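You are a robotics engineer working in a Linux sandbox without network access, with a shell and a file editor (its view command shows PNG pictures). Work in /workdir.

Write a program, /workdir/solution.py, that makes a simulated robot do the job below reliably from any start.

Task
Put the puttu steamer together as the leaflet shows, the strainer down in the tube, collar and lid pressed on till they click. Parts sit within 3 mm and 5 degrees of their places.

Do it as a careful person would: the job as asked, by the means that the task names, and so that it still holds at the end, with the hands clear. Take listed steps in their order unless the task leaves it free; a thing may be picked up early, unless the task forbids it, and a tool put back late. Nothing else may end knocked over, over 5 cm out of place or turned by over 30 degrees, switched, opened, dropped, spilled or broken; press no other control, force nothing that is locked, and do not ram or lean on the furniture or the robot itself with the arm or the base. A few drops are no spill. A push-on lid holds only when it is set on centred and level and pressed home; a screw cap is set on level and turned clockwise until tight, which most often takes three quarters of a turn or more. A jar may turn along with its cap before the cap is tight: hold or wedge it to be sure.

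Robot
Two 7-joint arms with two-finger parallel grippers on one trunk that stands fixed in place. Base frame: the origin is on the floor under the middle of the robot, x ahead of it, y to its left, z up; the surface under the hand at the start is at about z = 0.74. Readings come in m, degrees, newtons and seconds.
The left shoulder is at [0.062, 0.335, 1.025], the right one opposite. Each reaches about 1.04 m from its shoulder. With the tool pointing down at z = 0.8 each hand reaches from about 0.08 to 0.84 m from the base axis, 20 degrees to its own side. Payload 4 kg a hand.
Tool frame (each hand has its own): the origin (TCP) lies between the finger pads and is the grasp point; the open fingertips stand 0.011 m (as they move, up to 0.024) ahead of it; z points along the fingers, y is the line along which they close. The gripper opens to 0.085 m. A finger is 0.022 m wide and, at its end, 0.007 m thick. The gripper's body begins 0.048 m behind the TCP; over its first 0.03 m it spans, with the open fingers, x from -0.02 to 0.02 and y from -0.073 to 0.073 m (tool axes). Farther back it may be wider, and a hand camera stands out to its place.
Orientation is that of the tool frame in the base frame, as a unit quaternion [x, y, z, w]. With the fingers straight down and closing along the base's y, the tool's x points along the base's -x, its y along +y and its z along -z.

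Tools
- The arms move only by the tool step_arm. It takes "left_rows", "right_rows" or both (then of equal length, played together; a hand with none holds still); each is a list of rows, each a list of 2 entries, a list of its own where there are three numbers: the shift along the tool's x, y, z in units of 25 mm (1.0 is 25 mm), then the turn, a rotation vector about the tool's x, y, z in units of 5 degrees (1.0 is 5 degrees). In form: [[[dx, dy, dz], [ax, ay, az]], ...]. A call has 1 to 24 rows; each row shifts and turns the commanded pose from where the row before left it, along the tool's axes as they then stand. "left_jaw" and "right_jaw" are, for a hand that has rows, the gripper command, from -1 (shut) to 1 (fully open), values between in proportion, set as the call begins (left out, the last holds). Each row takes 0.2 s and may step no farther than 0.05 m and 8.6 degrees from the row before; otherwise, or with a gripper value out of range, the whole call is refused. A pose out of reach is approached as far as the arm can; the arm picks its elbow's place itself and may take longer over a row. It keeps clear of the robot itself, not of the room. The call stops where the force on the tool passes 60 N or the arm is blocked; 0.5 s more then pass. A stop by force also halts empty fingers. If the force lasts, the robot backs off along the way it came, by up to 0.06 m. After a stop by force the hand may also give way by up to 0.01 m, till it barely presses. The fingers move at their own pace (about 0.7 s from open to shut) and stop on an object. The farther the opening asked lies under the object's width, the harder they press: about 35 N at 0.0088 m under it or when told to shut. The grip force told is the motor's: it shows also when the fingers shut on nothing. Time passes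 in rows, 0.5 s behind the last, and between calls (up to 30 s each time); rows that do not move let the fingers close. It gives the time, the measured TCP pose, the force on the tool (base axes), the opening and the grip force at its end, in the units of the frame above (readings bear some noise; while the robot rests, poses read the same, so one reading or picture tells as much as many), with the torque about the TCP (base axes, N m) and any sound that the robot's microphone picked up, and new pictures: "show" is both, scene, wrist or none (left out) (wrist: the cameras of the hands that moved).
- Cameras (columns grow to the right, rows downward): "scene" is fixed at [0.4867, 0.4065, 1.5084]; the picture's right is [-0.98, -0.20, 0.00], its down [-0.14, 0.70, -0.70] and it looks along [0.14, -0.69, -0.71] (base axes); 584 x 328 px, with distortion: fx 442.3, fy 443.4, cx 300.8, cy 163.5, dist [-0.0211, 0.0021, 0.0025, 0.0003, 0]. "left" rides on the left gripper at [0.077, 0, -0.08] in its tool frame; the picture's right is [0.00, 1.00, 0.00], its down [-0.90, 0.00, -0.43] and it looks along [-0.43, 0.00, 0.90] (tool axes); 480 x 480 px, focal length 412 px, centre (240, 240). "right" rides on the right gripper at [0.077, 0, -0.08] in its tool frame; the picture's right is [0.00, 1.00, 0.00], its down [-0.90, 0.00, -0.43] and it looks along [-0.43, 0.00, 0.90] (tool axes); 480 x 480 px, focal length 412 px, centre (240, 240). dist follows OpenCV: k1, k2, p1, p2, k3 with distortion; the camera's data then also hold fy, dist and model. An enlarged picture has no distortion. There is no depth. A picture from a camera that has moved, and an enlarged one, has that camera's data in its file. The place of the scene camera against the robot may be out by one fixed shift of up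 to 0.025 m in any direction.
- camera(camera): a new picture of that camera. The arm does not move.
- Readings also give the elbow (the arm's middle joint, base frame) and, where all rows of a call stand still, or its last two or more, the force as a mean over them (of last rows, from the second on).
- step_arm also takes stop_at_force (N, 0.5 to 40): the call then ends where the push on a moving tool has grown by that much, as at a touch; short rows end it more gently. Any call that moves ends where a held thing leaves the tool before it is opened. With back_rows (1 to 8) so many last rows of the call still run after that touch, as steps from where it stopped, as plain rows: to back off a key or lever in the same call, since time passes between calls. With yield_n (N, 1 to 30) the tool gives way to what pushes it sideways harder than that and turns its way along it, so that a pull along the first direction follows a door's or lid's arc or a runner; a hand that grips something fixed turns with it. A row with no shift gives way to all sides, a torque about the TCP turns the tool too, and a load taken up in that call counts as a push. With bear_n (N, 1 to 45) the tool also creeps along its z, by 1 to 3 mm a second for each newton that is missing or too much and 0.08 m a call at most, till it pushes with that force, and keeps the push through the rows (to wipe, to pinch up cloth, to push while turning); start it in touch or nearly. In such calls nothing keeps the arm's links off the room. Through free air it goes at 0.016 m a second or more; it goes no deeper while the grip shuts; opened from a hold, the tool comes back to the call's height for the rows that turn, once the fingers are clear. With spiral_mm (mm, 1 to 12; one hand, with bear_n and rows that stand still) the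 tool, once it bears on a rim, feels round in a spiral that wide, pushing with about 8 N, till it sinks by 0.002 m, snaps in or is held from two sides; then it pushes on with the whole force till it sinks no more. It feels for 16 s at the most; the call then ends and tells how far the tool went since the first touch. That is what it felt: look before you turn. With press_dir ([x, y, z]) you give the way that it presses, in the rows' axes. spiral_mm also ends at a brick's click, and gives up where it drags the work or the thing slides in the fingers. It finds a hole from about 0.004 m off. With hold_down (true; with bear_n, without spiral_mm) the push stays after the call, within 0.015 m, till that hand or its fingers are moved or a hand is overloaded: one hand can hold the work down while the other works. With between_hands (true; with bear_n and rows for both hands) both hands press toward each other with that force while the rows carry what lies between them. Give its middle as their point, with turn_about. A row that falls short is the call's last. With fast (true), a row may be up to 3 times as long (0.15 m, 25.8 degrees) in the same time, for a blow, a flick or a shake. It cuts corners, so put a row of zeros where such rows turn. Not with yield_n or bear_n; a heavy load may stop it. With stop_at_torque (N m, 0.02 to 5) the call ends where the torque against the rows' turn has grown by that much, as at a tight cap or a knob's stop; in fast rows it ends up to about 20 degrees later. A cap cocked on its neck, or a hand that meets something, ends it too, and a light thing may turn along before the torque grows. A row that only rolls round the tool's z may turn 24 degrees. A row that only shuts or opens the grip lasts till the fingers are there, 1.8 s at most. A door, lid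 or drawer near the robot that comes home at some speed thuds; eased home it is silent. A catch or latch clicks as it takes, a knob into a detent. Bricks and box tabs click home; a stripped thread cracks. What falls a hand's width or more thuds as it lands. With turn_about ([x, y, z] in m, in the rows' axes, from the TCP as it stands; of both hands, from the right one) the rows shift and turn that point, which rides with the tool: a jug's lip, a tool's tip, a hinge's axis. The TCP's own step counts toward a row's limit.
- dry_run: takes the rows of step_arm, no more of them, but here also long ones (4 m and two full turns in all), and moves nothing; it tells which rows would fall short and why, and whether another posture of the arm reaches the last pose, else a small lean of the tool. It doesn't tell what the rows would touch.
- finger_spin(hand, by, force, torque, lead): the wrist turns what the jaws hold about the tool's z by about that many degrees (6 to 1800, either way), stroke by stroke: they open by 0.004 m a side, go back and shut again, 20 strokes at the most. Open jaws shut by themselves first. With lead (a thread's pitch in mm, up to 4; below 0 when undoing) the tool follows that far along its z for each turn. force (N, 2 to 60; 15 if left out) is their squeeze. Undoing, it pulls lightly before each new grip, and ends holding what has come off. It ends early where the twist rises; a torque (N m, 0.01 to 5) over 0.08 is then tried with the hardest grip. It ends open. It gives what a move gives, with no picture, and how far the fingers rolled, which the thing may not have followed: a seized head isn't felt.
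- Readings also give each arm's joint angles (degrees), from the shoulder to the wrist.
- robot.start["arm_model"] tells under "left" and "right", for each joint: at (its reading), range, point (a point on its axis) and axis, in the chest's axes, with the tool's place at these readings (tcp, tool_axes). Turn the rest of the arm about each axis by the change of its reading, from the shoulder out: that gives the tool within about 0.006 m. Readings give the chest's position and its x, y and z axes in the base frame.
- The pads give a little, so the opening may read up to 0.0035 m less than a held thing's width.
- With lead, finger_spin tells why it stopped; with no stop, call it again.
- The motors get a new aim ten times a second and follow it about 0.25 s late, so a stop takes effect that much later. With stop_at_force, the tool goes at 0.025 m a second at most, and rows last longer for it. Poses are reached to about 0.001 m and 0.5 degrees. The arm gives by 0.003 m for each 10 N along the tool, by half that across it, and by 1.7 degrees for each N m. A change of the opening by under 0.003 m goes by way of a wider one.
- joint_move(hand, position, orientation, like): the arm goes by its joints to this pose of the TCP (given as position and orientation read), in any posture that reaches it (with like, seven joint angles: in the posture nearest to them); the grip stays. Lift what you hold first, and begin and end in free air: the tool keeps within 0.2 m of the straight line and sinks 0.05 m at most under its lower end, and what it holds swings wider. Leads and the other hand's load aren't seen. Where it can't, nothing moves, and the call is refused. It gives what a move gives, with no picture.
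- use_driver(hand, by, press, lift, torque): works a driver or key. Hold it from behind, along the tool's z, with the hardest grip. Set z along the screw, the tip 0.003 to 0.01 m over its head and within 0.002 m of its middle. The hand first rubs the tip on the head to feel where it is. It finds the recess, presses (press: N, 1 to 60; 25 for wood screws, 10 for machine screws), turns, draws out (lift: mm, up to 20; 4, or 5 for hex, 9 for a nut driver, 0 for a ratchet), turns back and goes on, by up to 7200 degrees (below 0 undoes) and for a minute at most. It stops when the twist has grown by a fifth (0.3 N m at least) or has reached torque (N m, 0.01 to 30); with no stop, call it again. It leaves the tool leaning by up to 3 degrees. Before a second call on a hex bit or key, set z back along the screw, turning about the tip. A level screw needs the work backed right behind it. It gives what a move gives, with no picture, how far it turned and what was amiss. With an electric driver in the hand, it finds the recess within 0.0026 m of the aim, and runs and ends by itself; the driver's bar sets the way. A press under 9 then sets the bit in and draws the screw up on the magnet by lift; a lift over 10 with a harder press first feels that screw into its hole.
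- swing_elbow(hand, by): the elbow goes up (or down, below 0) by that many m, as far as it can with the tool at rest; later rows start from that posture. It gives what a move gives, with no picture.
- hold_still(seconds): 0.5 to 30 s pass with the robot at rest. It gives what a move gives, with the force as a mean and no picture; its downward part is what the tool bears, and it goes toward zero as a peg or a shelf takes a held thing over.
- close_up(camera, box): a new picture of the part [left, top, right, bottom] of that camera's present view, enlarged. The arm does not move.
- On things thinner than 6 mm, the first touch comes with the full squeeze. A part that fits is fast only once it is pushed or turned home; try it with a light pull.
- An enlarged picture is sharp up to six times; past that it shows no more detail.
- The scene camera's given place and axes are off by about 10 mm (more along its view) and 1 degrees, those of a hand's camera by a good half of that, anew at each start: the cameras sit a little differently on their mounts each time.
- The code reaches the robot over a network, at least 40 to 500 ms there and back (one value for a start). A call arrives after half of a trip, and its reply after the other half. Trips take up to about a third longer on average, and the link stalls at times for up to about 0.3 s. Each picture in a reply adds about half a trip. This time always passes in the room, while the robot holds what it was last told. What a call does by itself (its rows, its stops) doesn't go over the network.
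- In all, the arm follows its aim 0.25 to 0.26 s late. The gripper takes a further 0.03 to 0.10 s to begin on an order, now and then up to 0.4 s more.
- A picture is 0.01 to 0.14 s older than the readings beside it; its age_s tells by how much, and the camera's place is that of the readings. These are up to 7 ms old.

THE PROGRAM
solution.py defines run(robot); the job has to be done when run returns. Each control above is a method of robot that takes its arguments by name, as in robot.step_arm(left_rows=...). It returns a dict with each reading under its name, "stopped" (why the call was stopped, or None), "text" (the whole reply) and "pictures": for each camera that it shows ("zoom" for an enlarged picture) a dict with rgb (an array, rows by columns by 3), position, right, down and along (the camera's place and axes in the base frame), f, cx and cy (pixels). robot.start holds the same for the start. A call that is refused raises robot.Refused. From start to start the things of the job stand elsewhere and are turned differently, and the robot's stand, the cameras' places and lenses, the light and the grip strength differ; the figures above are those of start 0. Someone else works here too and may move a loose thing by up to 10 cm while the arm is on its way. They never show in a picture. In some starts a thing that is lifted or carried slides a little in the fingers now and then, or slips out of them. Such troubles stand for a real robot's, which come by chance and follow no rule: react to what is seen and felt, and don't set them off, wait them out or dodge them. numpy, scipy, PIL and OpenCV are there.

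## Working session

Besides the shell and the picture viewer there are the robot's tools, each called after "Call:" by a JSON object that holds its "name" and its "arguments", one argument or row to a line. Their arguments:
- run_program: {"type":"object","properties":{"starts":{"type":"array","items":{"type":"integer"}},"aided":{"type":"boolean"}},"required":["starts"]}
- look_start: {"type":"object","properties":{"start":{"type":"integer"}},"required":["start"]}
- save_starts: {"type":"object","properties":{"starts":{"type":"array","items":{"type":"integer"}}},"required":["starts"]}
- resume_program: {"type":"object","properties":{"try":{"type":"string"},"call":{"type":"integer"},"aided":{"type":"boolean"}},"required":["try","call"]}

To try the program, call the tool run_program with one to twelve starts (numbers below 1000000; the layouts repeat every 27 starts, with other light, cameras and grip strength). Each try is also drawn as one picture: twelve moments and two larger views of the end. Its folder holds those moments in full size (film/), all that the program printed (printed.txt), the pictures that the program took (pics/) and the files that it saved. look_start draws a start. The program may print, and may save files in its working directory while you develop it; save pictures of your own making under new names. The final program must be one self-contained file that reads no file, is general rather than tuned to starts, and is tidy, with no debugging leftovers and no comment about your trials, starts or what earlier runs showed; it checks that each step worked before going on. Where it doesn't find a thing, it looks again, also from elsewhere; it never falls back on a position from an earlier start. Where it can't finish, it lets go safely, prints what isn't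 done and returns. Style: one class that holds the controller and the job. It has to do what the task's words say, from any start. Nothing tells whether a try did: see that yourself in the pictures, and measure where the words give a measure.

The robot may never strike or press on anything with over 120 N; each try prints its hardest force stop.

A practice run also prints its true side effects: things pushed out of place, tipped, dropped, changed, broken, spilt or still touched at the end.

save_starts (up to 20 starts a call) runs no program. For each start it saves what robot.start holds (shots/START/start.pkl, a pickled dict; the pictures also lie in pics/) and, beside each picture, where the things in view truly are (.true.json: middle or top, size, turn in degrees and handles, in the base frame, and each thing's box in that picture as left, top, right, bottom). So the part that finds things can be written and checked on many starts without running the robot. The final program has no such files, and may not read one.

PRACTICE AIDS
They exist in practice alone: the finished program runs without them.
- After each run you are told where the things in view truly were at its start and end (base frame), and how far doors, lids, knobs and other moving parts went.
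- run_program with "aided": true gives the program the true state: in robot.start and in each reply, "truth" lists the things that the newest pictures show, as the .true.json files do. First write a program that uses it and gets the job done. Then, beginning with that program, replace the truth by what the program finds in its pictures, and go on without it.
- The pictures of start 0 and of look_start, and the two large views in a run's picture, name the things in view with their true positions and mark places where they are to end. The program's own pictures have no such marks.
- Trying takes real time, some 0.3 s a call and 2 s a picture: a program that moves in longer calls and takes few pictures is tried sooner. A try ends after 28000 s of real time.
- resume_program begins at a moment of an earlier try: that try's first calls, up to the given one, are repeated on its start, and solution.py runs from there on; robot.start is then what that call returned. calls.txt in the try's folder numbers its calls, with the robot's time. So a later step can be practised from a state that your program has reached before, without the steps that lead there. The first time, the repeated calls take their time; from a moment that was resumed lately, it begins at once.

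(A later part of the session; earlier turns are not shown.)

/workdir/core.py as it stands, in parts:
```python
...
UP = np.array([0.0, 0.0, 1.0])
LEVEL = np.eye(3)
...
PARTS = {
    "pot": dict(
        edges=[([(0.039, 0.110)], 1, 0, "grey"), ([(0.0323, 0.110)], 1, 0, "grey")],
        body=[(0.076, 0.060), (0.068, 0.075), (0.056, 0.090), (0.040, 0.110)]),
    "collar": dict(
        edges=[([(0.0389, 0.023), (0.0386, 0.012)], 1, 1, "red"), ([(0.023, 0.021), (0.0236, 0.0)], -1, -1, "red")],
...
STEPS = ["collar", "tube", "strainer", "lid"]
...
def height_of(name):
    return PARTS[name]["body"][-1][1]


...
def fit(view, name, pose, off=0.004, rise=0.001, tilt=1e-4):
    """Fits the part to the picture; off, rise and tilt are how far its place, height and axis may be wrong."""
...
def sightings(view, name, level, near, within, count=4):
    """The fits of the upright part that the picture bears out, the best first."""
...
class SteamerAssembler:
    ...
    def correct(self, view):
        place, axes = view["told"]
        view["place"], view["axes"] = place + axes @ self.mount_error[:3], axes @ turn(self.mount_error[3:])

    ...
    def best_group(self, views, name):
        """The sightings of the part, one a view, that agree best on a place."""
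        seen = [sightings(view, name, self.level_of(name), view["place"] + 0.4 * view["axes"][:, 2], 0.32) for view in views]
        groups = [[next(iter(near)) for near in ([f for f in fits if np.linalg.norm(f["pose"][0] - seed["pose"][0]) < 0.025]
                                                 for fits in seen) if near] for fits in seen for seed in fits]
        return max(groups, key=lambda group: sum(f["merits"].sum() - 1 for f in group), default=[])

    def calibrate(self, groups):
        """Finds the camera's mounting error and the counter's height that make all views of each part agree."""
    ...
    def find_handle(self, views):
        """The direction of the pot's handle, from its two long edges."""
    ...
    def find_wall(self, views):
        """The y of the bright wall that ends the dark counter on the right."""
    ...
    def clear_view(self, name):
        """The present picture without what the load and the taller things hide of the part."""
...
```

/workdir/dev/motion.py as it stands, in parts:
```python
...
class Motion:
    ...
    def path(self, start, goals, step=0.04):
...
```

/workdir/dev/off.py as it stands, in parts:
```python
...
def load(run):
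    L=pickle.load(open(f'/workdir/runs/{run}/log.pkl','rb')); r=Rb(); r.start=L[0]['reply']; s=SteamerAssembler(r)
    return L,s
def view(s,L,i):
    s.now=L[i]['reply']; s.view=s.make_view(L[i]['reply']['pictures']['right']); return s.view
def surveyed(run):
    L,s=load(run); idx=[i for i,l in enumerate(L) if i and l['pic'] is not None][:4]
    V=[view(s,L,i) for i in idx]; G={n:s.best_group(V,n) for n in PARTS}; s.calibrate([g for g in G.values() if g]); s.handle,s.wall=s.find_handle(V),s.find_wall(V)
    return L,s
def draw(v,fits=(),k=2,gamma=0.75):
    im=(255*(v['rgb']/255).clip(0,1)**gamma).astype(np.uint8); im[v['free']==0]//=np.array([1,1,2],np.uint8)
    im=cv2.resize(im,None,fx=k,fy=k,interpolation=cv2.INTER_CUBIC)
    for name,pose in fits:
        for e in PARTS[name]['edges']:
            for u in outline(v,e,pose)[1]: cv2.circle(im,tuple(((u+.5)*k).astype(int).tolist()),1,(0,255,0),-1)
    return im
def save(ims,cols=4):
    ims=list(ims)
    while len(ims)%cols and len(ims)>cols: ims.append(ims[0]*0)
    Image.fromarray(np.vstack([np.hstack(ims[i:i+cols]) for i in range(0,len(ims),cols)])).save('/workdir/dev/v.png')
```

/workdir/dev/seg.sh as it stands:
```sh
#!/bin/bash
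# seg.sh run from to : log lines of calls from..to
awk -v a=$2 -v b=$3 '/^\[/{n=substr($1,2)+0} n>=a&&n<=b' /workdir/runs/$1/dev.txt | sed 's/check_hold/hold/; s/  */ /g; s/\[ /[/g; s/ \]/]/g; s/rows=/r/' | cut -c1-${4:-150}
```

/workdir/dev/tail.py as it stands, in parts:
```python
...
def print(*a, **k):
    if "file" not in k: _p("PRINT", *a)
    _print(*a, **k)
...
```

```bash
cd /workdir/dev; cat > t12.py <<'EOF'
from off import *
import re
def events(run):
    ev=[];n=0
    for l in open(f'/workdir/runs/{run}/dev.txt'):
        m=re.match(r'\[(\d+)\]',l)
        if m: n=int(m.group(1))
        w=l.split()
        if w[:1]==['plan']: cur=w[1]
        if w[:1]==['locate']: ev.append((n,'loc',w[1]))
        if w[:1]==['check_hold']: ev.append((n,'hold',cur))
    return ev
def true_foot(L,i,name):
    t=L[i]['truth'][name]; c=np.array(t['centre'],float)
    if name=='pot': c-=Rotation.from_euler('z',t['yaw'],degrees=True).apply([0.018,0.0385,0])
    return c-UP*height_of(name)/2
if __name__=='__main__':
  for run in sys.argv[1:]:
    L,s=load(run); idx=[i for i,l in enumerate(L) if i and l['pic'] is not None][:4]
    V=[view(s,L,i) for i in idx]; G={n:s.best_group(V,n) for n in PARTS}; s.calibrate(list(G.values())); s.handle,s.wall=s.find_handle(V),s.find_wall(V)
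    pr=lambda tag: print(run,tag,s.mount_error[:3]*1000,np.degrees(s.mount_error[3:]),round(s.counter*1000,1))
    pr('survey')
    ev=events(run); first_hold={}
    for n,k,name in ev:
        if k=='hold': first_hold.setdefault(name,n)
    for part in STEPS:
        for n,k,name in ev:
            if k=='loc' and name==part and n<first_hold.get(part,0):
                view(s,L,n); g=s.places[name].copy(); tf=true_foot(L,n,name)
                if np.linalg.norm(tf-g)>0.008: continue
                f=sightings(s.clear_view(name),name,s.counter,g,0.02)
                if not f: print(n,name,'none'); continue
                f=f[0]; G[name].append(f); s.calibrate(list(G.values()))
                s.correct(f['view']); f2=fit(f['view'],name,f['pose'])
                print('  ',n,name,'err before',(f['pose'][0]-tf)*1000,'after',(f2['pose'][0]-tf)*1000,'group',(s.places[name]-tf)*1000)
        pr(part); s.places.pop(part)
        G[part]=G[part]
EOF
python3 t12.py 014_start6 014_start7 014_start2
```

```text
014_start6 survey [-2.83 -0.76  4.19] [-0.12 -0.76  0.08] 740.3
   9 collar err before [ 0.32 -1.07  4.38] after [ 0.14 -0.35  2.66] group [-0.6  -0.01  0.48]
   10 collar err before [-0.24 -0.83  2.51] after [-0.39 -0.27  0.83] group [-0.44 -0.16  0.51]
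   11 collar err before [-0.47 -0.04  0.61] after [-0.46 -0.11  0.48] group [-0.42 -0.17  0.52]
   12 collar err before [-0.97 -0.11  0.46] after [-0.81 -0.14  0.48] group [-0.43 -0.19  0.49]
014_start6 collar [-5.47 -1.39  8.33] [-0.12 -0.26  0.08] 740.5
   139 tube err before [-0.33 -0.02  1.79] after [-0.33 -0.    1.78] group [-0.58  0.03  1.02]
   140 tube err before [-0.5   0.    1.34] after [-0.51  0.03  1.27] group [-0.57  0.04  1.05]
   141 tube err before [-0.58  0.27  1.42] after [-0.54  0.27  1.36] group [-0.56  0.1   1.04]
   142 tube err before [-0.59  0.07  1.36] after [-0.56  0.12  1.27] group [-0.53  0.13  1.05]
014_start6 tube [-5.63 -1.53  8.66] [-0.14 -0.24  0.06] 740.5
   153 strainer err before [-0.15  0.16  0.61] after [-0.03  0.13  0.64] group [ 0.01 -0.15  0.52]
   161 strainer err before [0.06 0.26 0.42] after [0.06 0.23 0.35] group [ 0.06 -0.02  0.5 ]
   169 strainer err before [-0.26  0.31  0.47] after [-0.25  0.32  0.44] group [-0.01  0.07  0.5 ]
   170 strainer err before [-0.22  0.32 -0.04] after [-0.25  0.31 -0.15] group [-0.01  0.13  0.5 ]
   171 strainer err before [-0.53  0.17  0.11] after [-0.53  0.19  0.01] group [-0.1   0.17  0.5 ]
014_start6 strainer [-5.52 -1.72  8.69] [-0.15 -0.25  0.05] 740.5
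   183 lid err before [-0.29 -0.17  0.77] after [-0.33 -0.15  0.67] group [-0.31 -0.11  0.97]
   184 lid err before [-0.33 -0.06  1.05] after [-0.7  -0.14  0.48] group [-0.38 -0.11  0.97]
   185 lid err before [-0.59 -0.21  0.62] after [-0.65 -0.22  0.51] group [-0.42 -0.14  0.96]
   186 lid err before [-0.51 -0.21  0.46] after [-0.56 -0.23  0.42] group [-0.42 -0.15  0.95]
014_start6 lid [-5.54 -1.74  8.67] [-0.15 -0.25  0.05] 740.5
014_start7 survey [3.25 0.45 0.58] [ 0.06 -0.28 -0.16] 740.1
   9 collar err before [ 1.27  1.22 -1.05] after [ 0.58  1.52 -1.07] group [ 0.52  1.15 -0.04]
   10 collar err before [ 0.91  1.62 -0.85] after [ 0.61  1.47 -0.65] group [ 0.48  1.21 -0.17]
   11 collar err before [ 0.41  1.2  -0.69] after [ 0.4   1.29 -0.6 ] group [ 0.48  1.27 -0.22]
   12 collar err before [ 0.72  1.4  -0.72] after [ 0.66  1.46 -0.64] group [ 0.47  1.33 -0.25]
014_start7 collar [4.87 1.61 0.15] [ 0.23 -0.49 -0.16] 739.8
   22 tube err before [-0.91  1.19  0.57] after [-0.83  1.15  0.56] group [-0.91  1.11  0.25]
   23 tube err before [-0.58  1.26  0.31] after [-0.66  1.21  0.31] group [-0.82  1.14  0.21]
   24 tube err before [-0.74  1.02  0.39] after [-0.77  1.06  0.35] group [-0.83  1.12  0.22]
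   25 tube err before [-0.79  1.25  0.42] after [-0.78  1.21  0.37] group [-0.83  1.09  0.22]
014_start7 tube [4.98 1.59 0.31] [ 0.23 -0.5  -0.17] 739.7
   34 strainer err before [-0.28  1.18 -0.94] after [-0.33  1.18 -1.35] group [-0.03  1.06 -0.27]
   35 strainer err before [-0.47  1.16 -1.2 ] after [-0.54  1.15 -1.61] group [-0.08  1.07 -0.27]
   36 strainer err before [-0.29  1.11 -1.44] after [-0.39  1.15 -1.84] group [-0.04  1.08 -0.27]
   37 strainer err before [-0.28  1.32 -1.33] after [-0.39  1.33 -1.52] group [-0.03  1.14 -0.25]
014_start7 strainer [4.97 1.64 0.24] [ 0.24 -0.5  -0.17] 739.7
   50 lid err before [-0.33  1.39  0.28] after [-0.34  1.33  0.31] group [-0.27  1.15  0.26]
   51 lid err before [-0.49  1.31 -0.12] after [-0.53  1.29 -0.2 ] group [-0.34  1.22  0.26]
   52 lid err before [-0.48  1.36 -0.41] after [-0.51  1.37 -0.46] group [-0.32  1.24  0.27]
014_start7 lid [5.12 1.52 0.21] [ 0.22 -0.52 -0.17] 739.8
014_start2 survey [ 1.85 -4.55  0.89] [ 0.34 -0.17  0.17] 740.2
   9 collar err before [-0.42  0.9  -0.58] after [-0.28  0.77 -0.54] group [-0.09  0.78  0.12]
   10 collar err before [-0.26  0.96 -0.62] after [-0.29  0.74 -0.52] group [-0.13  0.68 -0.09]
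   11 collar err before [-0.34  0.6  -0.53] after [-0.29  0.57 -0.51] group [-0.15  0.64 -0.16]
014_start2 collar [ 2.49 -4.62  0.6 ] [ 0.34 -0.24  0.18] 739.8
   22 tube err before [-0.1   0.27  0.7 ] after [0.09 0.16 0.63] group [-0.03  0.07  0.24]
   23 tube err before [-0.01  0.21  0.31] after [0.01 0.18 0.3 ] group [-0.    0.12  0.26]
   24 tube err before [0.08 0.45 0.36] after [0.16 0.39 0.38] group [0.03 0.13 0.26]
014_start2 tube [ 2.82 -4.94  0.7 ] [ 0.31 -0.3   0.15] 739.8
   35 strainer err before [ 0.17  0.52 -0.79] after [ 0.11  0.51 -1.14] group [ 0.39  0.35 -0.25]
   36 strainer err before [-0.1   0.4  -1.05] after [-0.17  0.4  -1.39] group [ 0.32  0.35 -0.23]
   37 strainer err before [-0.08  0.56 -1.33] after [-0.17  0.55 -1.59] group [ 0.31  0.4  -0.23]
   38 strainer err before [-0.26  0.46 -1.25] after [-0.32  0.46 -1.46] group [ 0.28  0.4  -0.22]
014_start2 strainer [ 2.9  -4.97  0.62] [ 0.31 -0.3   0.14] 739.8
   51 lid err before [ 0.52 -0.32  0.08] after [ 0.52 -0.33  0.05] group [ 0.62 -0.3   0.3 ]
   52 lid err before [ 0.46 -0.33 -0.16] after [ 0.39 -0.37 -0.28] group [ 0.61 -0.3   0.29]
   53 lid err before [ 0.32 -0.42 -0.61] after [ 0.19 -0.45 -0.78] group [ 0.63 -0.3   0.28]
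014_start2 lid [ 2.93 -5.    0.55] [ 0.31 -0.3   0.15] 739.8
```

```bash
cd /workdir; ls runs/014_start7; sed -n 44,75p runs/014_start7/calls.txt | cut -c1-220; dev/seg.sh 014_start7 43 66 200
```

```text
calls.txt
dev.txt
film
film.png
log.pkl
pics
printed.txt
solution.py
44 120.4 s step_arm
45 126.1 s step_arm
46 131.8 s step_arm
47 132.8 s step_arm
48 134.6 s step_arm
49 136.6 s step_arm
50 143.4 s step_arm
51 145.4 s step_arm
52 148.8 s step_arm
53 151.1 s step_arm
54 153.2 s step_arm
55 157.5 s step_arm
56 160.1 s step_arm
57 161.8 s step_arm
58 164.5 s step_arm
59 168.1 s step_arm
60 169.8 s step_arm
61 171.5 s step_arm
62 173.6 s step_arm
63 177.3 s step_arm
64 180.1 s step_arm
65 182.0 s step_arm
66 183.9 s step_arm
67 187.7 s step_arm
68 191.6 s step_arm
69 193.4 s step_arm
70 195.4 s step_arm
71 199.0 s step_arm
72 204.1 s step_arm
73 206.0 s step_arm
74 207.7 s step_arm
75 211.3 s step_arm
[43] t=118.9 r3 p=[642.3 -219.9 1138.] F=[-0.3 1.1 -1.] w=13.9 
 hold [-21.3 -1.5 132.4] foot [644.5 -217.8 1002.6] tilt 0.2 | err [-0.5 1.3 -1.4] tt 0 m [86 46] sh [100 53] 
[44] t=120.4 r3 p=[642.4 -219.9 1137.9] F=[0.4 -0.5 -0.1] w=13.9 
 hold [-21.3 -1.5 132.3] foot [644.5 -217.8 1002.5] tilt 0.1 | err [-0.6 1.3 -1.5] tt 0 m [86 59] sh [100 50] 
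[45] t=126.1 r24 saf=3 p=[642.9 -218.4 1068.] F=[0.7 -0.6 -0.4] w=13.9 
[46] t=131.8 r24 saf=3 p=[643.4 -219.1 999.6] F=[-1.1 0.4 0.5] w=13.9 STOP touch 24 heard: pop
[47] t=132.8 r1 p=[642.3 -219.4 999.9] F=[0.8 0.7 -0.2] w=13.9 
 hold [-21.3 -1.5 132.3] foot [644.3 -217.3 864.5] tilt 0.1 | err [-0.8 1.8 -1.5] tt 0 m [3 -10] sh [100 62] 
 lower_in strainer short -0.9 
[48] t=134.6 r3 jaw=-0.54 p=[642.4 -219.4 999.9] F=[0.3 1. 0.4] w=19.5 
[49] t=136.6 r6 p=[641.6 -218.9 1046.2] F=[0.3 1. 0.2] w=19.5 
 is_home strainer True clicks 0 short -0.9 d=[1.5 -0.7 4.2] foot [645.9 -217.5 869.6] tilt 0.3 | err [0.8 1.8 3.6] tt 0 m [2 83] sh [100 100] 
 plan lid heading -30 lean 15 slant 0 set 11 (2.5s)
[50] t=143.4 r15 jaw=0.18 p=[662.1 -457.2 875.5] F=[0.2 0.3 0.1] w=50.4 
 travel q=[11. 44. 37. 83. -29. 47. 2.] elbow y -0.2779 
 locate lid off 1.0 foot [663.5 -459. 739.9] tilt 0.0 | err [0.5 2. 0.4] tt 0 
[51] t=145.4 r4 p=[660. -457.3 817.4] F=[-0.2 0.4 0.4] w=50.4 
 locate lid off 0.0 foot [663.5 -459. 739.1] tilt 0.0 | err [0.5 2. -0.4] tt 0 
[52] t=148.8 r10 saf=4 p=[657.7 -458.7 788.7] F=[-0.5 -0.4 0.2] w=50.4 
 locate lid off 0.2 foot [663.7 -458.9 738.8] tilt 0.0 | err [0.7 2.1 -0.7] tt 0 
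[53] t=151.1 r3 jaw=-1.0 p=[657.9 -458.6 789.1] F=[-0.6 -0.7 0.5] w=22.7 
 hold [-7. -1.2 48.6] foot [663.3 -459.7 738.7] tilt 1.3 | err [0. 1.7 -0.8] tt 0 m [88 57] sh [56 60] 
[54] t=153.2 r6 p=[656.7 -459. 837.1] F=[1.2 -0.1 -0.8] w=22.7 
 hold [-7. -1.2 48.6] foot [662. -460.2 786.9] tilt 1.3 | err [-0.2 2.1 -1.7] tt 0 m [70 4] sh [56 66] 
[55] t=157.5 r16 p=[572.6 -236.7 1108.1] F=[0.2 0. 0.2] w=22.7 
 travel q=[32. 20. 34. 75. -14. 75. 12.] elbow y -0.2596 
 hold [-7. -1.3 48.7] foot [577. -233.4 1057.9] tilt 2.5 | err [-0.3 1.1 -1.6] tt 1 m [93 57] sh [55 57] 
 locate tube off 0.2 foot [644.4 -216.6 843.9] tilt 0.0 | err [-0.6 1.4 -0.6] tt 0 
[56] t=160.1 r7 p=[637.1 -215.6 1064.6] F=[-0.2 0.5 0.] w=22.7 
 hold [-7.2 -1.4 48.9] foot [642.9 -213.7 1014.] tilt 0.8 | err [0. 1.1 -1.5] tt 2 m [80 58] sh [55 54] 
[57] t=161.8 r4 p=[638.3 -217.4 1054.6] F=[0.2 -0.5 -1.2] w=22.7 
 hold [-7.5 -1. 49.2] foot [644.5 -216. 1003.8] tilt 0.4 | err [-0.6 1.1 -1.7] tt 2 m [75 52] sh [55 57] 
[58] t=164.5 r11 saf=3 p=[638.2 -217.4 1035.9] F=[0.8 -0.5 1.5] w=22.7 STOP touch 9 heard: pop
 hold [-8.7 -0.6 50.3] foot [643.4 -216.8 984.] tilt 1.0 | err [-0.4 0.4 -3.5] tt 2 m [75 50] sh [56 57] 
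 lower_in lid short -0.9 
[59] t=168.1 r24 saf=14 p=[640.2 -217.9 1033.9] F=[-0.5 0.2 1.2] w=22.7 STOP touch 13 heard: snap
[60] t=169.8 r3 jaw=-0.28 p=[640.2 -217.9 1034.] F=[0.6 1. 0.5] w=30.5 heard: snap
[61] t=171.5 r5 p=[639.3 -218.3 1078.9] F=[0.1 0.5 0.7] w=30.5 
 is_home lid False clicks 1 short -0.9 d=[-1. -0.3 -0.9] foot [643.4 -216.8 984.] tilt 1.0 | err [-1.4 1.4 -1.5] tt 0 m [75 50] sh [56 57] 
[62] t=173.6 r6 jaw=-1.0 p=[641.9 -217.3 1080.5] F=[1.2 -0.5 0.5] w=0.0 
 travel q=[23. 38. 30. 48. -19. 92. 10.] elbow y -0.2339 
[63] t=177.3 r15 saf=3 p=[643. -217.1 1048.8] F=[0.2 -0.2 0.2] w=0.0 STOP touch 14 heard: pop
[64] t=180.1 r24 saf=14 p=[643. -217.1 1049.] F=[-1. -0.1 1.] w=0.0 STOP touch 10 heard: snap
[65] t=182.0 r5 p=[642.9 -217.1 1092.4] F=[0. 0.2 0.] w=0.0 
 press_on lid short -1.2 
 is_home lid False clicks 1 short -1.2 d=[-1. -0.3 -0.9] foot [643.4 -216.8 984.] tilt 1.0 | err [-1.4 1.4 -1.5] tt 0 m [75 50] sh [56 57] 
[66] t=183.9 r5 jaw=-1.0 p=[641.9 -216.6 1080.7] F=[0.2 0. -0.4] w=0.0 
 travel q=[22. 38. 28. 49. -18. 92. 10.] elbow y -0.2342 
```

```bash
cd /workdir; for r in 009_start0 010_start8 011_start8 012_start8 013_start8; do echo == $r; grep -c . runs/$r/dev.txt; grep -n "heard" runs/$r/dev.txt | cut -c1-170; done; python3 dev/sum.py 008; cat dev/exp3.py; python3 - <<'EOF'
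import pickle
L=pickle.load(open('/workdir/runs/014_start7/log.pkl','rb'))
print(L[46]['reply']['text'][-900:]); print({k:v for k,v in L[46]['reply'].items() if k not in('text','pictures','truth')})
EOF
```

```text
== 009_start0
== 010_start8
44
== 011_start8
45
== 012_start8
194
48:[22] t=64.0  rows=23 saf=22 p=[ 614.8 -297.7  866.2] F=[-1.  -0.6  0.6] w=77.6 STOP touch 16 heard: snap
103:[49] t=131.3  rows=24 saf=4 p=[ 606.6 -297.1 1001.7] F=[ 0.5 -0.8  1.2] w=13.8 STOP touch 24 heard: pop
104:[50] t=132.2  rows=1 p=[ 606.3 -296.7 1001.9] F=[ 0.6 -1.3  0.2] w=13.8  heard: snap
142:[74] t=179.2  rows=4 p=[ 614.4 -298.6 1038.3] F=[-1.   0.9  2.6] w=22.3  heard: pop
144:[76] t=182.3  rows=4 p=[ 614.1 -298.7 1036.7] F=[-1.5  0.3  7. ] w=22.3  heard: snap
159:[91] t=205.2  rows=4 p=[ 613.4 -298.3 1030.3] F=[-1.3 -0.2 16.4] w=22.7  heard: snap
160:[92] t=206.8  rows=4 p=[ 613.3 -298.2 1030.1] F=[-1.5  0.7 14.6] w=22.7  heard: pop
164:[96] t=213.1  rows=4 p=[ 613.5 -298.1 1030.3] F=[-0.1 -0.3  5.9] w=22.7  heard: snap
== 013_start8
187
40:[20] t=56.8  rows=3 jaw=1.0 p=[ 611.5 -298.2  868.1] F=[ 0.8  0.7 -0.8] w=85.2  heard: snap
0 BAD |COL-60/25 |TUB0/10 32:snap |STR0/10 48:loc-str-None |LID60/10 56:loc-tub-None     raise RuntimeError("no base") RuntimeError: no base
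1 OK  |COL-45/25 18:snap |TUB0/10 |STR0/10 41:thud 44:pop 45:snap 47:loc-str-None |LID0/10 58:snap, pop 59:snap
2 BAD |COL30/10 10:loc-col-54.9 |COL15/10 17:loc-pot-6.0 23:loc-col-None |TUB0/10 30:loc-col-3.2 36:loc-tub-None |STR0/10 43:loc-tub-None     raise RuntimeError("no base") RuntimeError: no base 49:snap
3 OK  |COL45/10 11:loc-col-None |COL45/10 12:loc-col-83.4 |COL90/10 |TUB0/15 35:snap |STR0/10 51:loc-str-None |LID0/10 61:pop 62:snap
5 BAD |COL90/10 20:loc-pot-6.2 27:loc-col-None |TUB15/15 34:loc-col-3.4 40:loc-tub-None |STR0/10 47:loc-tub-None     raise RuntimeError("no base") RuntimeError: no base 51:snap
8 OK  |COL-45/10 10:loc-col-53.2 |COL0/10 21:snap |TUB0/10 |STR0/10 51:loc-str-None |LID-15/10 62:pop, snap 63:snap
_sf = SteamerAssembler.set_fingers
def _set(s, opening, **o):
    if s.held == "tube" and opening > 0:
        A = s.hand()[1]; p0 = np.array(s.now["right_position"]); out = open("exp.txt", "w")
        def go(d, tag=""):
            s.call("step_arm", right_rows=[[(A.T @ np.array(d) / 25).tolist(), [0, 0, 0]]] + [STILL] * 3); r = s.now
            F = np.array(r["right_mean force"])
            print(f"{F[0]:.0f},{F[1]:.0f},{F[2]:.0f}" + (f" <{r['heard']}>" if "heard" in r else ""), end=" | ", file=out, flush=True)
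            return F
        for c in range(3):
            print("\npress", file=out); n = 0
            while go([0, 0, -1.5])[2] < 18 and n < 16: n += 1
            while go([0, 0, 1.5])[2] > 1 and n > -3: n -= 1
            s.call("hold_still", seconds=3); print("hold", s.now.get("heard"), file=out)
        for ax in np.eye(3)[:2]:
            print("\nside", file=out)
            for d in [1.2] * 5 + [-1.2] * 10 + [1.2] * 5: go(ax * d)
        s.call("hold_still", seconds=3); print("hold", s.now.get("heard"), file=out)
        _sf(s, opening); s.shift(0.04 * UP); s.call("hold_still", seconds=5); print("hold", s.now.get("heard"), file=out)
        raise RuntimeError("exp done")
    return _sf(s, opening, **o)
SteamerAssembler.set_fingers = _set
83, 1.0805]
left_orientation: [0.0, 1.0, 0.0, 0.0]
left_force: [0.3, 0.1, 0.4]
left_moment: [0.01, -0.03, 0.01]
left_width: 0.0854
left_finger_force: 0.0
left_joint angles: [-25.2, 18.0, -30.0, 81.1, 8.9, 83.3, 175.4]
left_elbow: [0.1715, 0.3895, 1.4251]
right_position: [0.6434, -0.2191, 0.9996]
right_orientation: [0.991, 0.101, 0.087, -0.007]
right_force: [-1.1, 0.4, 0.5]
right_moment: [-0.02, 0.0, -0.01]
right_width: 0.0139
right_finger_force: 34.4
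right_joint angles: [27.4, 35.5, 31.4, 70.1, -20.4, 69.4, 14.9]
right_elbow: [0.2814, -0.2238, 1.3622]
right joints allow a turn about the tool's z of: [210.0, -200.0]
chest position: [-0.0, -0.0001, 1.0247]
chest axes: [[1.0, 0.0, 0.0], [0.0, 1.0, 0.0], [0.0, 0.0, 1.0]]
heard: pop
stopped in row 24 (right hand): the force on the tool changed by as much as was asked; the commanded pose now lies on the row's line, as far along as the tool got
{'stopped': "stopped in row 24 (right hand): the force on the tool changed by as much as was asked; the commanded pose now lies on the row's line, as far along as the tool got", 't': 131.8, 'left_position': [0.4833, 0.3583, 1.0805], 'left_orientation': [0.0, 1.0, 0.0, 0.0], 'left_force': [0.3, 0.1, 0.4], 'left_moment': [0.01, -0.03, 0.01], 'left_width': 0.0854, 'left_finger_force': 0.0, 'left_joint angles': [-25.2, 18.0, -30.0, 81.1, 8.9, 83.3, 175.4], 'left_elbow': [0.1715, 0.3895, 1.4251], 'right_position': [0.6434, -0.2191, 0.9996], 'right_orientation': [0.991, 0.101, 0.087, -0.007], 'right_force': [-1.1, 0.4, 0.5], 'right_moment': [-0.02, 0.0, -0.01], 'right_width': 0.0139, 'right_finger_force': 34.4, 'right_joint angles': [27.4, 35.5, 31.4, 70.1, -20.4, 69.4, 14.9], 'right_elbow': [0.2814, -0.2238, 1.3622], "right joints allow a turn about the tool's z of": [210.0, -200.0], 'chest position': [-0.0, -0.0001, 1.0247], 'chest axes': [[1.0, 0.0, 0.0], [0.0, 1.0, 0.0], [0.0, 0.0, 1.0]], 'heard': 'pop', 'stopped in row 24 (right hand)': "the force on the tool changed by as much as was asked; the commanded pose now lies on the row's line, as far along as the tool got"}grep: runs/009_start0/dev.txt: No such file or directory
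grep: runs/009_start0/dev.txt: No such file or directory
```

```bash
cd /workdir; dev/seg.sh 014_start10 45 56 170; cd dev; cat > t13.py <<'EOF'
from t12 import *
L,s=surveyed('014_start10')
ims=[]
for i in (47,48,49,50):
    v=view(s,L,i); tf=true_foot(L,i,'lid'); ims.append(draw(v,[('lid',(tf,LEVEL))],k=2)[300:900,180:780])
save(ims,4)
EOF
python3 t13.py
```

```text
[45] t=136.3 r18 jaw=0.18 p=[428.9 -254.1 874.] F=[-0.1 -0.1 1.] w=49.7 
 travel q=[62. 31. 60. 118. -26. 44. -49.] elbow y -0.1361 
 locate lid off 0.3 foot [432.6 -259. 739.5] tilt 0.0 | err [0.6 -0. -0.] tt 0 
[46] t=138.4 r4 p=[430.8 -257.6 817.] F=[0. 0.2 -0.7] w=49.7 
 locate lid off 0.4 foot [432.2 -259.2 738.5] tilt 0.0 | err [0.2 -0.2 -1.] tt 0 
[47] t=141.9 r10 saf=4 p=[429.6 -257.1 788.4] F=[0.2 -1. 0.7] w=49.7 
 locate lid off 0.5 foot [431.7 -259. 738.2] tilt 0.0 | err [-0.3 -0. -1.3] tt 0 
[48] t=144.3 r3 jaw=-1.0 p=[429.8 -256.7 788.6] F=[-0.6 -0.6 -0.4] w=22.6 
 hold [-9.2 0.9 56.8] foot [429.9 -258.6 730.] tilt 3.9 | err [-1.3 1.7 -10.5] tt 0 m [85 41] sh [55 63] 
[49] t=146.6 r6 p=[430.4 -257.2 838.2] F=[-0.5 -1.3 0.] w=22.6 
 hold [-12.3 2. 62.4] foot [428.2 -257.7 773.3] tilt 7.7 | err [-1.7 -0.2 -16.4] tt 0 m [59 0] sh [60 78] 
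[50] t=152.1 r21 p=[509.8 -206.5 1124.4] F=[0.3 0.4 0.9] w=22.6 
 travel q=[59. 12. 59. 87. -18. 72. 17.] elbow y -0.2586 
 hold [-10.8 1.4 59.3] foot [516.8 -203.1 1063.5] tilt 2.1 | err [1.3 -0.6 -13.1] tt 8 m [7 -12] sh [61 84] 
 locate tube off 0.1 foot [585.9 -176.7 843.8] tilt 0.0 | err [0.9 -0.7 -0.7] tt 0 
[51] t=155.1 r7 p=[579. -179.1 1076.8] F=[0.9 -0.4 -1.6] w=22.6 
 hold [-9.4 -0.2 57.8] foot [585. -175. 1017.4] tilt 3.6 | err [0.1 0.2 -11.1] tt 6 m [39 -4] sh [62 81] 
[52] t=157.1 r4 p=[583.1 -178.6 1061.7] F=[-1. 0. -0.3] w=22.6 
 hold [-10.3 0.7 58.3] foot [585.9 -178.3 1001.3] tilt 2.5 | err [-1. -1.4 -12.2] tt 2 m [43 -22] sh [60 75] 
[53] t=158.9 r3 p=[585.7 -176.8 1063.] F=[-0.4 0. -0.6] w=22.6 
 hold [-14.5 0.3 57.2] foot [581.2 -177.7 1003.1] tilt 5.1 | err [-5.1 -1.3 -11.4] tt 2 m [40 -36] sh [60 78] 
[54] t=160.8 r3 p=[582.2 -177.5 1063.] F=[0.8 -0.5 0.2] w=22.6 
 hold [-14.8 0.2 57.5] foot [582.8 -177. 1002.1] tilt 1.7 | err [-3.7 -1.3 -12.4] tt 5 m [69 10] sh [56 66] 
[55] t=164.1 r11 saf=3 p=[583.3 -177. 1037.4] F=[-0.7 -0.7 -1.3] w=22.6 
 hold [-12.7 1.4 52.3] foot [584.7 -177.7 982.5] tilt 3.9 | err [-1.1 -3.3 -6.1] tt 1 m [59 12] sh [55 69] 
[56] t=166.3 r5 p=[583.1 -177.4 1063.8] F=[-0.9 0.2 -0.6] w=22.6 
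PRINT the lid does not go in
```

View /workdir/dev/v.png

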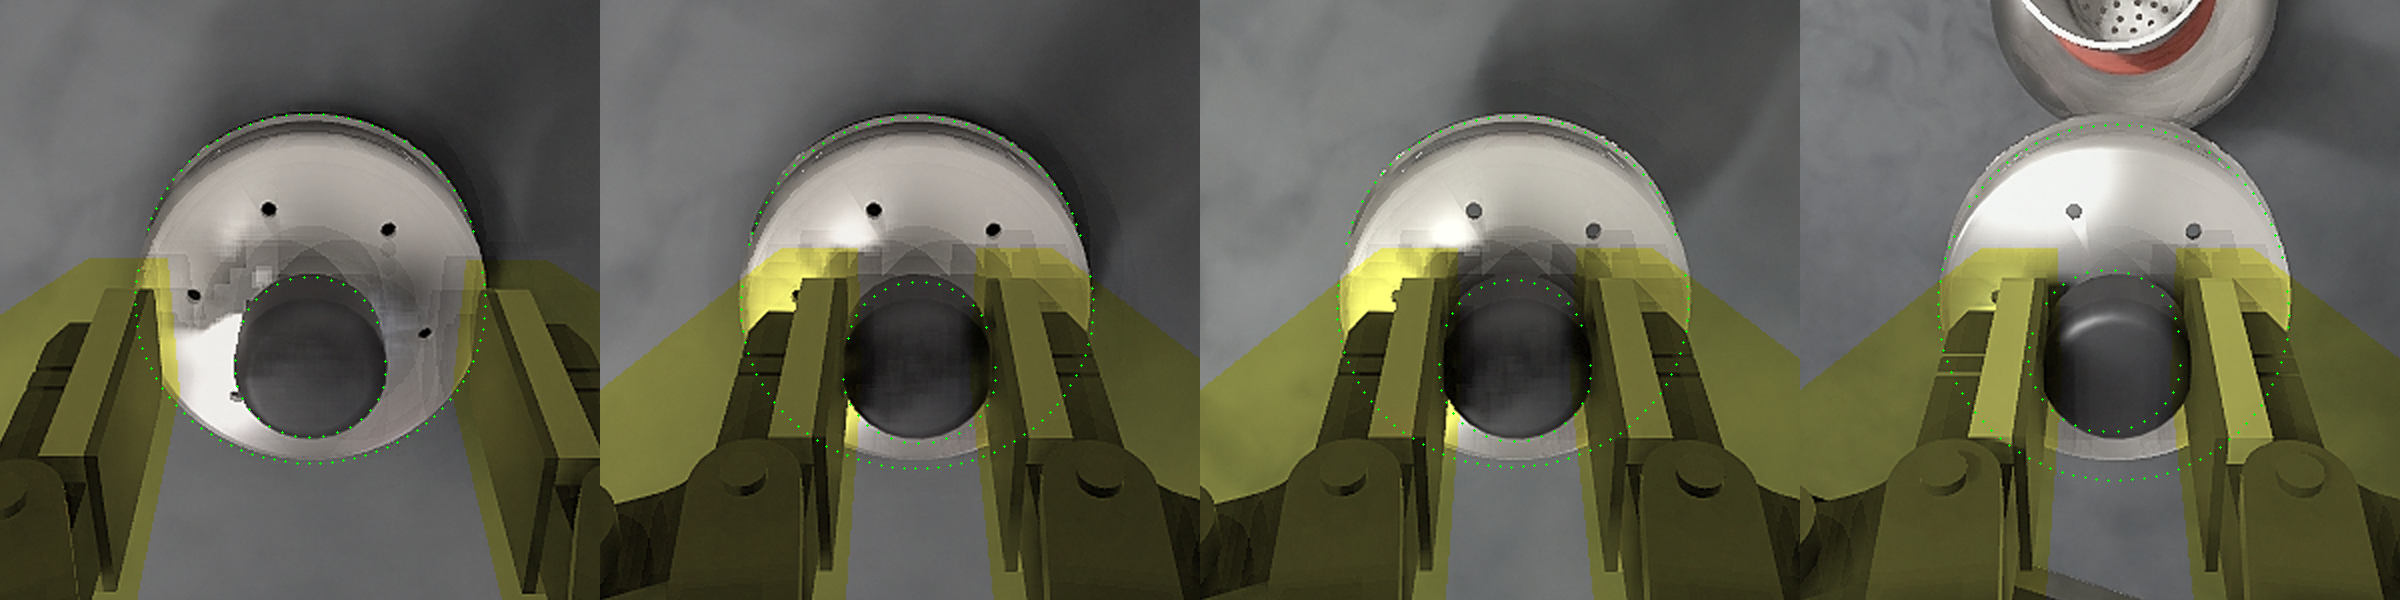

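```bash
cd /workdir/dev; cat > slides.py <<'EOF'
from off import *
import glob,os
for d in sorted(sum([glob.glob(f'/workdir/runs/{a}_start*') for a in sys.argv[1:]],[])):
    if not os.path.exists(d+'/log.pkl'): continue
    L=pickle.load(open(d+'/log.pkl','rb')); out=[]; ref={}
    for i,l in enumerate(L):
        r=l['reply']
        if 'right_width' not in r: continue
        for n in STEPS:
            held=abs(r['right_width']-PARTS[n]['width'])<0.003 and r['right_finger_force']>20
            if not held: ref.pop(n,None); continue
            t=l['truth'].get(n)
            if not t or t['t']!=r['t']: continue
            A=Rotation.from_quat(r['right_orientation']).as_matrix(); x=A.T@(np.array(t['centre'])-r['right_position'])*1000
            if n in ref and np.linalg.norm(x-ref[n])>2.2: out.append(f"{i}:{n[:3]}{np.round(x-ref[n]).astype(int).tolist()}t{t['tilt']}"+('S' if r['stopped'] else ''))
            ref[n]=x
    print(d.split('/')[-1],' '.join(out))
EOF
python3 slides.py 007 008 014
```

```text
007_start0 
008_start0 
008_start1 19:col[4, -1, -12]t0 40:str[-1, 0, 6]t1
008_start2 21:col[1, 1, -8]t12 49:str[3, 1, 0]t1
008_start3 23:col[0, -1, -3]t7S
008_start5 25:col[0, 1, -8]t11
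008_start8 
014_start0 
014_start10 38:str[-1, -1, 6]t0 57:lid[-2, 0, 5]t3
014_start2 
014_start4 
014_start5 
014_start6 
014_start7 
014_start9 
```

```bash
cd /workdir; dev/seg.sh 014_start4 26 43 150 | grep -v travel; dev/seg.sh 014_start9 26 38 150| grep -v travel; grep -h "is_home" runs/014_*/dev.txt | sed 's/  */ /g' | awk '{print $2,$3,$(NF-5),$(NF-4),$(NF-3),$(NF-2),$(NF-1),$NF}' | sort | uniq | head -40
```

```text
[26] t=73.8 r6 p=[742.2 -37.2 937.4] F=[0. 0.2 -1.1] w=57.8 
 hold [-35.9 1. 144.1] foot [745. -37.8 787.8] tilt 0.6 | err [0.2 1. 0.3] tt 1 m [97 94] sh [39 45] 
[27] t=77.0 r12 p=[559. -193.6 1071.] F=[-0.9 0. -1.1] w=57.8 
 hold [-37. 0.6 143.8] foot [561. -191.3 921.4] tilt 0.5 | err [-0.5 0.2 -0.1] tt 0 m [96 93] sh [40 46] 
 locate collar off 0.2 foot [643.2 -168.5 837.5] tilt 0.0 | err [0.2 0.5 -0.5] tt 0 
[28] t=79.3 r7 p=[640. -170.9 1026.2] F=[0.2 -0.7 -1.1] w=57.8 
 hold [-36.8 0.9 143.9] foot [642.9 -170.3 876.3] tilt 0.3 | err [-1.1 0.1 -0.2] tt 0 m [98 94] sh [39 46] 
[29] t=80.9 r4 p=[639.4 -170.5 1015.6] F=[0.1 0.6 -2.2] w=57.8 
 hold [-36.1 1. 144.] foot [643.5 -168.5 866.5] tilt 0.5 | err [-0.2 0.3 -0.] tt 1 m [98 94] sh [39 46] 
[30] t=82.8 r13 saf=3 p=[639.4 -170.7 1007.3] F=[-1.8 0.7 -1.1] w=57.8 STOP touch 5 
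 hold [-35.7 0.9 144.] foot [643.6 -168.7 857.8] tilt 0.5 | err [-0. 0.1 0.3] tt 0 m [98 93] sh [39 45] 
[31] t=84.3 r4 p=[639.8 -170.7 1021.8] F=[0.7 0.8 -1.5] w=57.8 
[32] t=85.8 r3 p=[640.6 -169.7 1026.5] F=[-0.2 -0.4 0.1] w=57.8 
 hold [-35.9 1. 143.9] foot [643. -168.4 877.] tilt 0.2 | err [0.3 0.7 0.5] tt 0 m [98 93] sh [39 45] 
[33] t=87.3 r4 p=[639.6 -169.9 1014.1] F=[-0.4 -0.4 -2.2] w=57.8 
 hold [-35.9 1. 143.9] foot [642.1 -168.4 864.7] tilt 0.2 | err [-0.7 0.7 0.2] tt 0 m [98 94] sh [39 45] 
[34] t=88.7 r3 p=[639.7 -170. 1014.9] F=[-0.2 0.4 -1.8] w=57.8 
 hold [-35.4 0.9 144.] foot [643.7 -169.1 865.3] tilt 0.5 | err [0.1 0.3 -0.2] tt 0 m [98 94] sh [39 45] 
[35] t=90.4 r12 saf=3 p=[639.9 -169.8 1006.3] F=[0.1 -0.4 -0.6] w=57.8 STOP touch 5 
 hold [-35.8 1. 143.9] foot [643.5 -169.3 856.9] tilt 0.3 | err [0.2 0.1 0.4] tt 0 m [98 94] sh [39 45] 
[36] t=92.0 r4 p=[639.9 -169.8 1022.5] F=[0.9 0. -1.4] w=57.8 
[37] t=93.4 r3 p=[642.3 -170.3 1025.6] F=[0.4 -0.1 -1.8] w=57.8 
 hold [-36.5 1. 143.8] foot [644.6 -168.2 876.] tilt 0.3 | err [-0.1 0.5 -0.5] tt 0 m [98 94] sh [39 46] 
[38] t=94.9 r4 p=[642.5 -170. 1015.2] F=[0.4 -0.4 -2.1] w=57.8 
 hold [-36.1 1. 143.9] foot [645.5 -168.9 865.8] tilt 0.1 | err [-0.5 0.3 0.3] tt 0 m [98 93] sh [39 45] 
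[39] t=96.4 r12 saf=3 p=[642.6 -170. 1009.8] F=[0.5 0.1 -1.2] w=57.8 STOP touch 4 
 hold [-36.5 1. 143.8] foot [644.9 -168.9 860.3] tilt 0.3 | err [-0.9 0.3 -0.2] tt 0 m [98 94] sh [39 46] 
[40] t=98.0 r4 p=[642.8 -169.8 1021.6] F=[-0.4 -0.7 -1.6] w=57.8 
[41] t=99.3 r3 p=[637.8 -169.9 1025.5] F=[0.8 0.5 -0.8] w=57.8 
 hold [-36.9 0.8 143.8] foot [640.1 -168.8 876.] tilt 0.3 | err [-0.6 0.3 -0.5] tt 0 m [98 94] sh [40 46] 
[42] t=100.9 r4 p=[637.9 -170. 1014.4] F=[0.9 0.2 -2.1] w=57.8 
 hold [-36.4 0.8 143.8] foot [641.4 -167.8 865.3] tilt 0.4 | err [0.2 -0.3 -0.2] tt 0 m [98 94] sh [39 46] 
[43] t=103.5 r12 saf=3 p=[638.3 -169.9 993.7] F=[0.6 -0.6 0.1] w=57.8 STOP touch 9 
 hold [-36.7 0.8 143.8] foot [641.9 -168.3 844.4] tilt 0.2 | err [-0.4 0.7 -0.1] tt 0 m [98 94] sh [39 46] 
 lower_in tube short 0.4 (1.5s)
[26] t=80.6 r6 p=[593.4 -183.4 1024.] F=[0.1 0. -1.6] w=57.9 
 hold [-22.2 -1. 145.8] foot [595.2 -182.4 875.1] tilt 0.1 | err [1.3 0.7 0.6] tt 1 m [97 89] sh [58 64] 
[27] t=82.4 r4 p=[596.3 -183.2 1013.9] F=[-0.6 -0.2 -1.5] w=57.9 
 hold [-22. -1. 145.8] foot [598.1 -181.9 865.4] tilt 0.1 | err [1.1 1.2 -0.1] tt 1 m [97 89] sh [58 64] 
[28] t=84.4 r12 saf=3 p=[596.6 -183.1 1008.] F=[0.5 -0.6 -0.3] w=57.9 STOP touch 5 
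 hold [-20.9 -1.1 146.] foot [599.8 -181.9 859.4] tilt 0.5 | err [1.1 1. -0.1] tt 1 m [97 88] sh [58 62] 
[29] t=86.2 r4 p=[596. -183.2 1018.9] F=[-0.6 0.4 -1.3] w=57.9 
[30] t=87.8 r3 p=[597.2 -183.4 1024.9] F=[-0.2 0.2 -0.7] w=57.9 
 hold [-21. -1.7 146.] foot [599.7 -181.4 876.2] tilt 0.5 | err [1.2 1.1 0.7] tt 1 m [97 87] sh [58 62] 
[31] t=89.7 r4 p=[597.8 -183.6 1013.7] F=[0.2 -0.5 -1.7] w=57.9 
 hold [-20.9 -1.5 146.] foot [598.4 -182.5 865.] tilt 0.4 | err [0.9 1.6 0.5] tt 1 m [96 88] sh [58 62] 
[32] t=91.7 r12 saf=3 p=[598.5 -183.8 1006.5] F=[-0.3 0.6 -1.3] w=57.9 STOP touch 5 
 hold [-20.5 -1.8 146.1] foot [600.5 -182.6 857.8] tilt 0.2 | err [0.3 1.2 0.3] tt 1 m [97 80] sh [58 62] 
[33] t=93.5 r4 p=[598. -184. 1019.9] F=[-0.2 0. -1.2] w=57.9 
[34] t=95.1 r3 p=[600.2 -184.2 1024.4] F=[-0.4 0.1 -1.1] w=57.9 
 hold [-20.1 -1. 146.1] foot [601.2 -184.4 875.8] tilt 0.6 | err [1.5 1.3 0.2] tt 1 m [97 82] sh [58 62] 
[35] t=97.0 r4 p=[599.7 -184.5 1013.9] F=[0.8 0.6 -1.6] w=57.9 
 hold [-20. -1.1 146.1] foot [600.8 -183.3 865.3] tilt 0.2 | err [1. 0.7 0.8] tt 1 m [97 81] sh [58 62] 
[36] t=99.8 r12 saf=3 p=[599.6 -183.9 993.6] F=[0. 1. 0.3] w=57.9 STOP touch 9 
 hold [-20.1 -1.3 146.1] foot [602.2 -182.7 844.7] tilt 0.3 | err [0.8 1.2 0.2] tt 1 m [97 80] sh [58 62] 
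 lower_in tube short 1.3 (1.1s)
[37] t=101.6 r3 jaw=0.65 p=[599.6 -184. 993.6] F=[0.4 0.4 -0.1] w=69.8 
[38] t=103.6 r6 p=[598.5 -184.4 1037.1] F=[-0.1 0.5 -1.2] w=69.8 
 is_home tube True clicks 1 short 1.3 d=[1.5 -0.4 0.4] foot [600.2 -183. 843.9] tilt 0.4 | err [-0.3 1.1 -0.7] tt 0 m [97 81] sh [100 100] 
 plan strainer heading 0 lean 10 slant 0 set 16 
collar True m [98 94] sh [100 100]
collar True m [98 95] sh [100 100]
collar True m [99 95] sh [100 100]
lid False m [75 50] sh [56 57]
lid False m [91 52] sh [57 57]
lid True [85 95] sh [ 77 100]
lid True [88 95] sh [ 80 100]
lid True [91 86] sh [ 84 100]
strainer True [ 2 83] sh [100 100]
strainer True [ 7 78] sh [100 100]
strainer True [ 7 81] sh [100 100]
strainer True m [10 80] sh [100 100]
strainer True m [14 79] sh [100 100]
strainer True m [14 83] sh [100 100]
strainer True m [16 87] sh [100 100]
tube True m [93 85] sh [100 100]
tube True m [95 85] sh [100 100]
tube True m [96 80] sh [100 100]
tube True m [97 81] sh [100 100]
tube True m [97 83] sh [100 100]
tube True m [97 87] sh [100 100]
tube True m [97 88] sh [100 100]
tube True m [98 87] sh [100 100]
```

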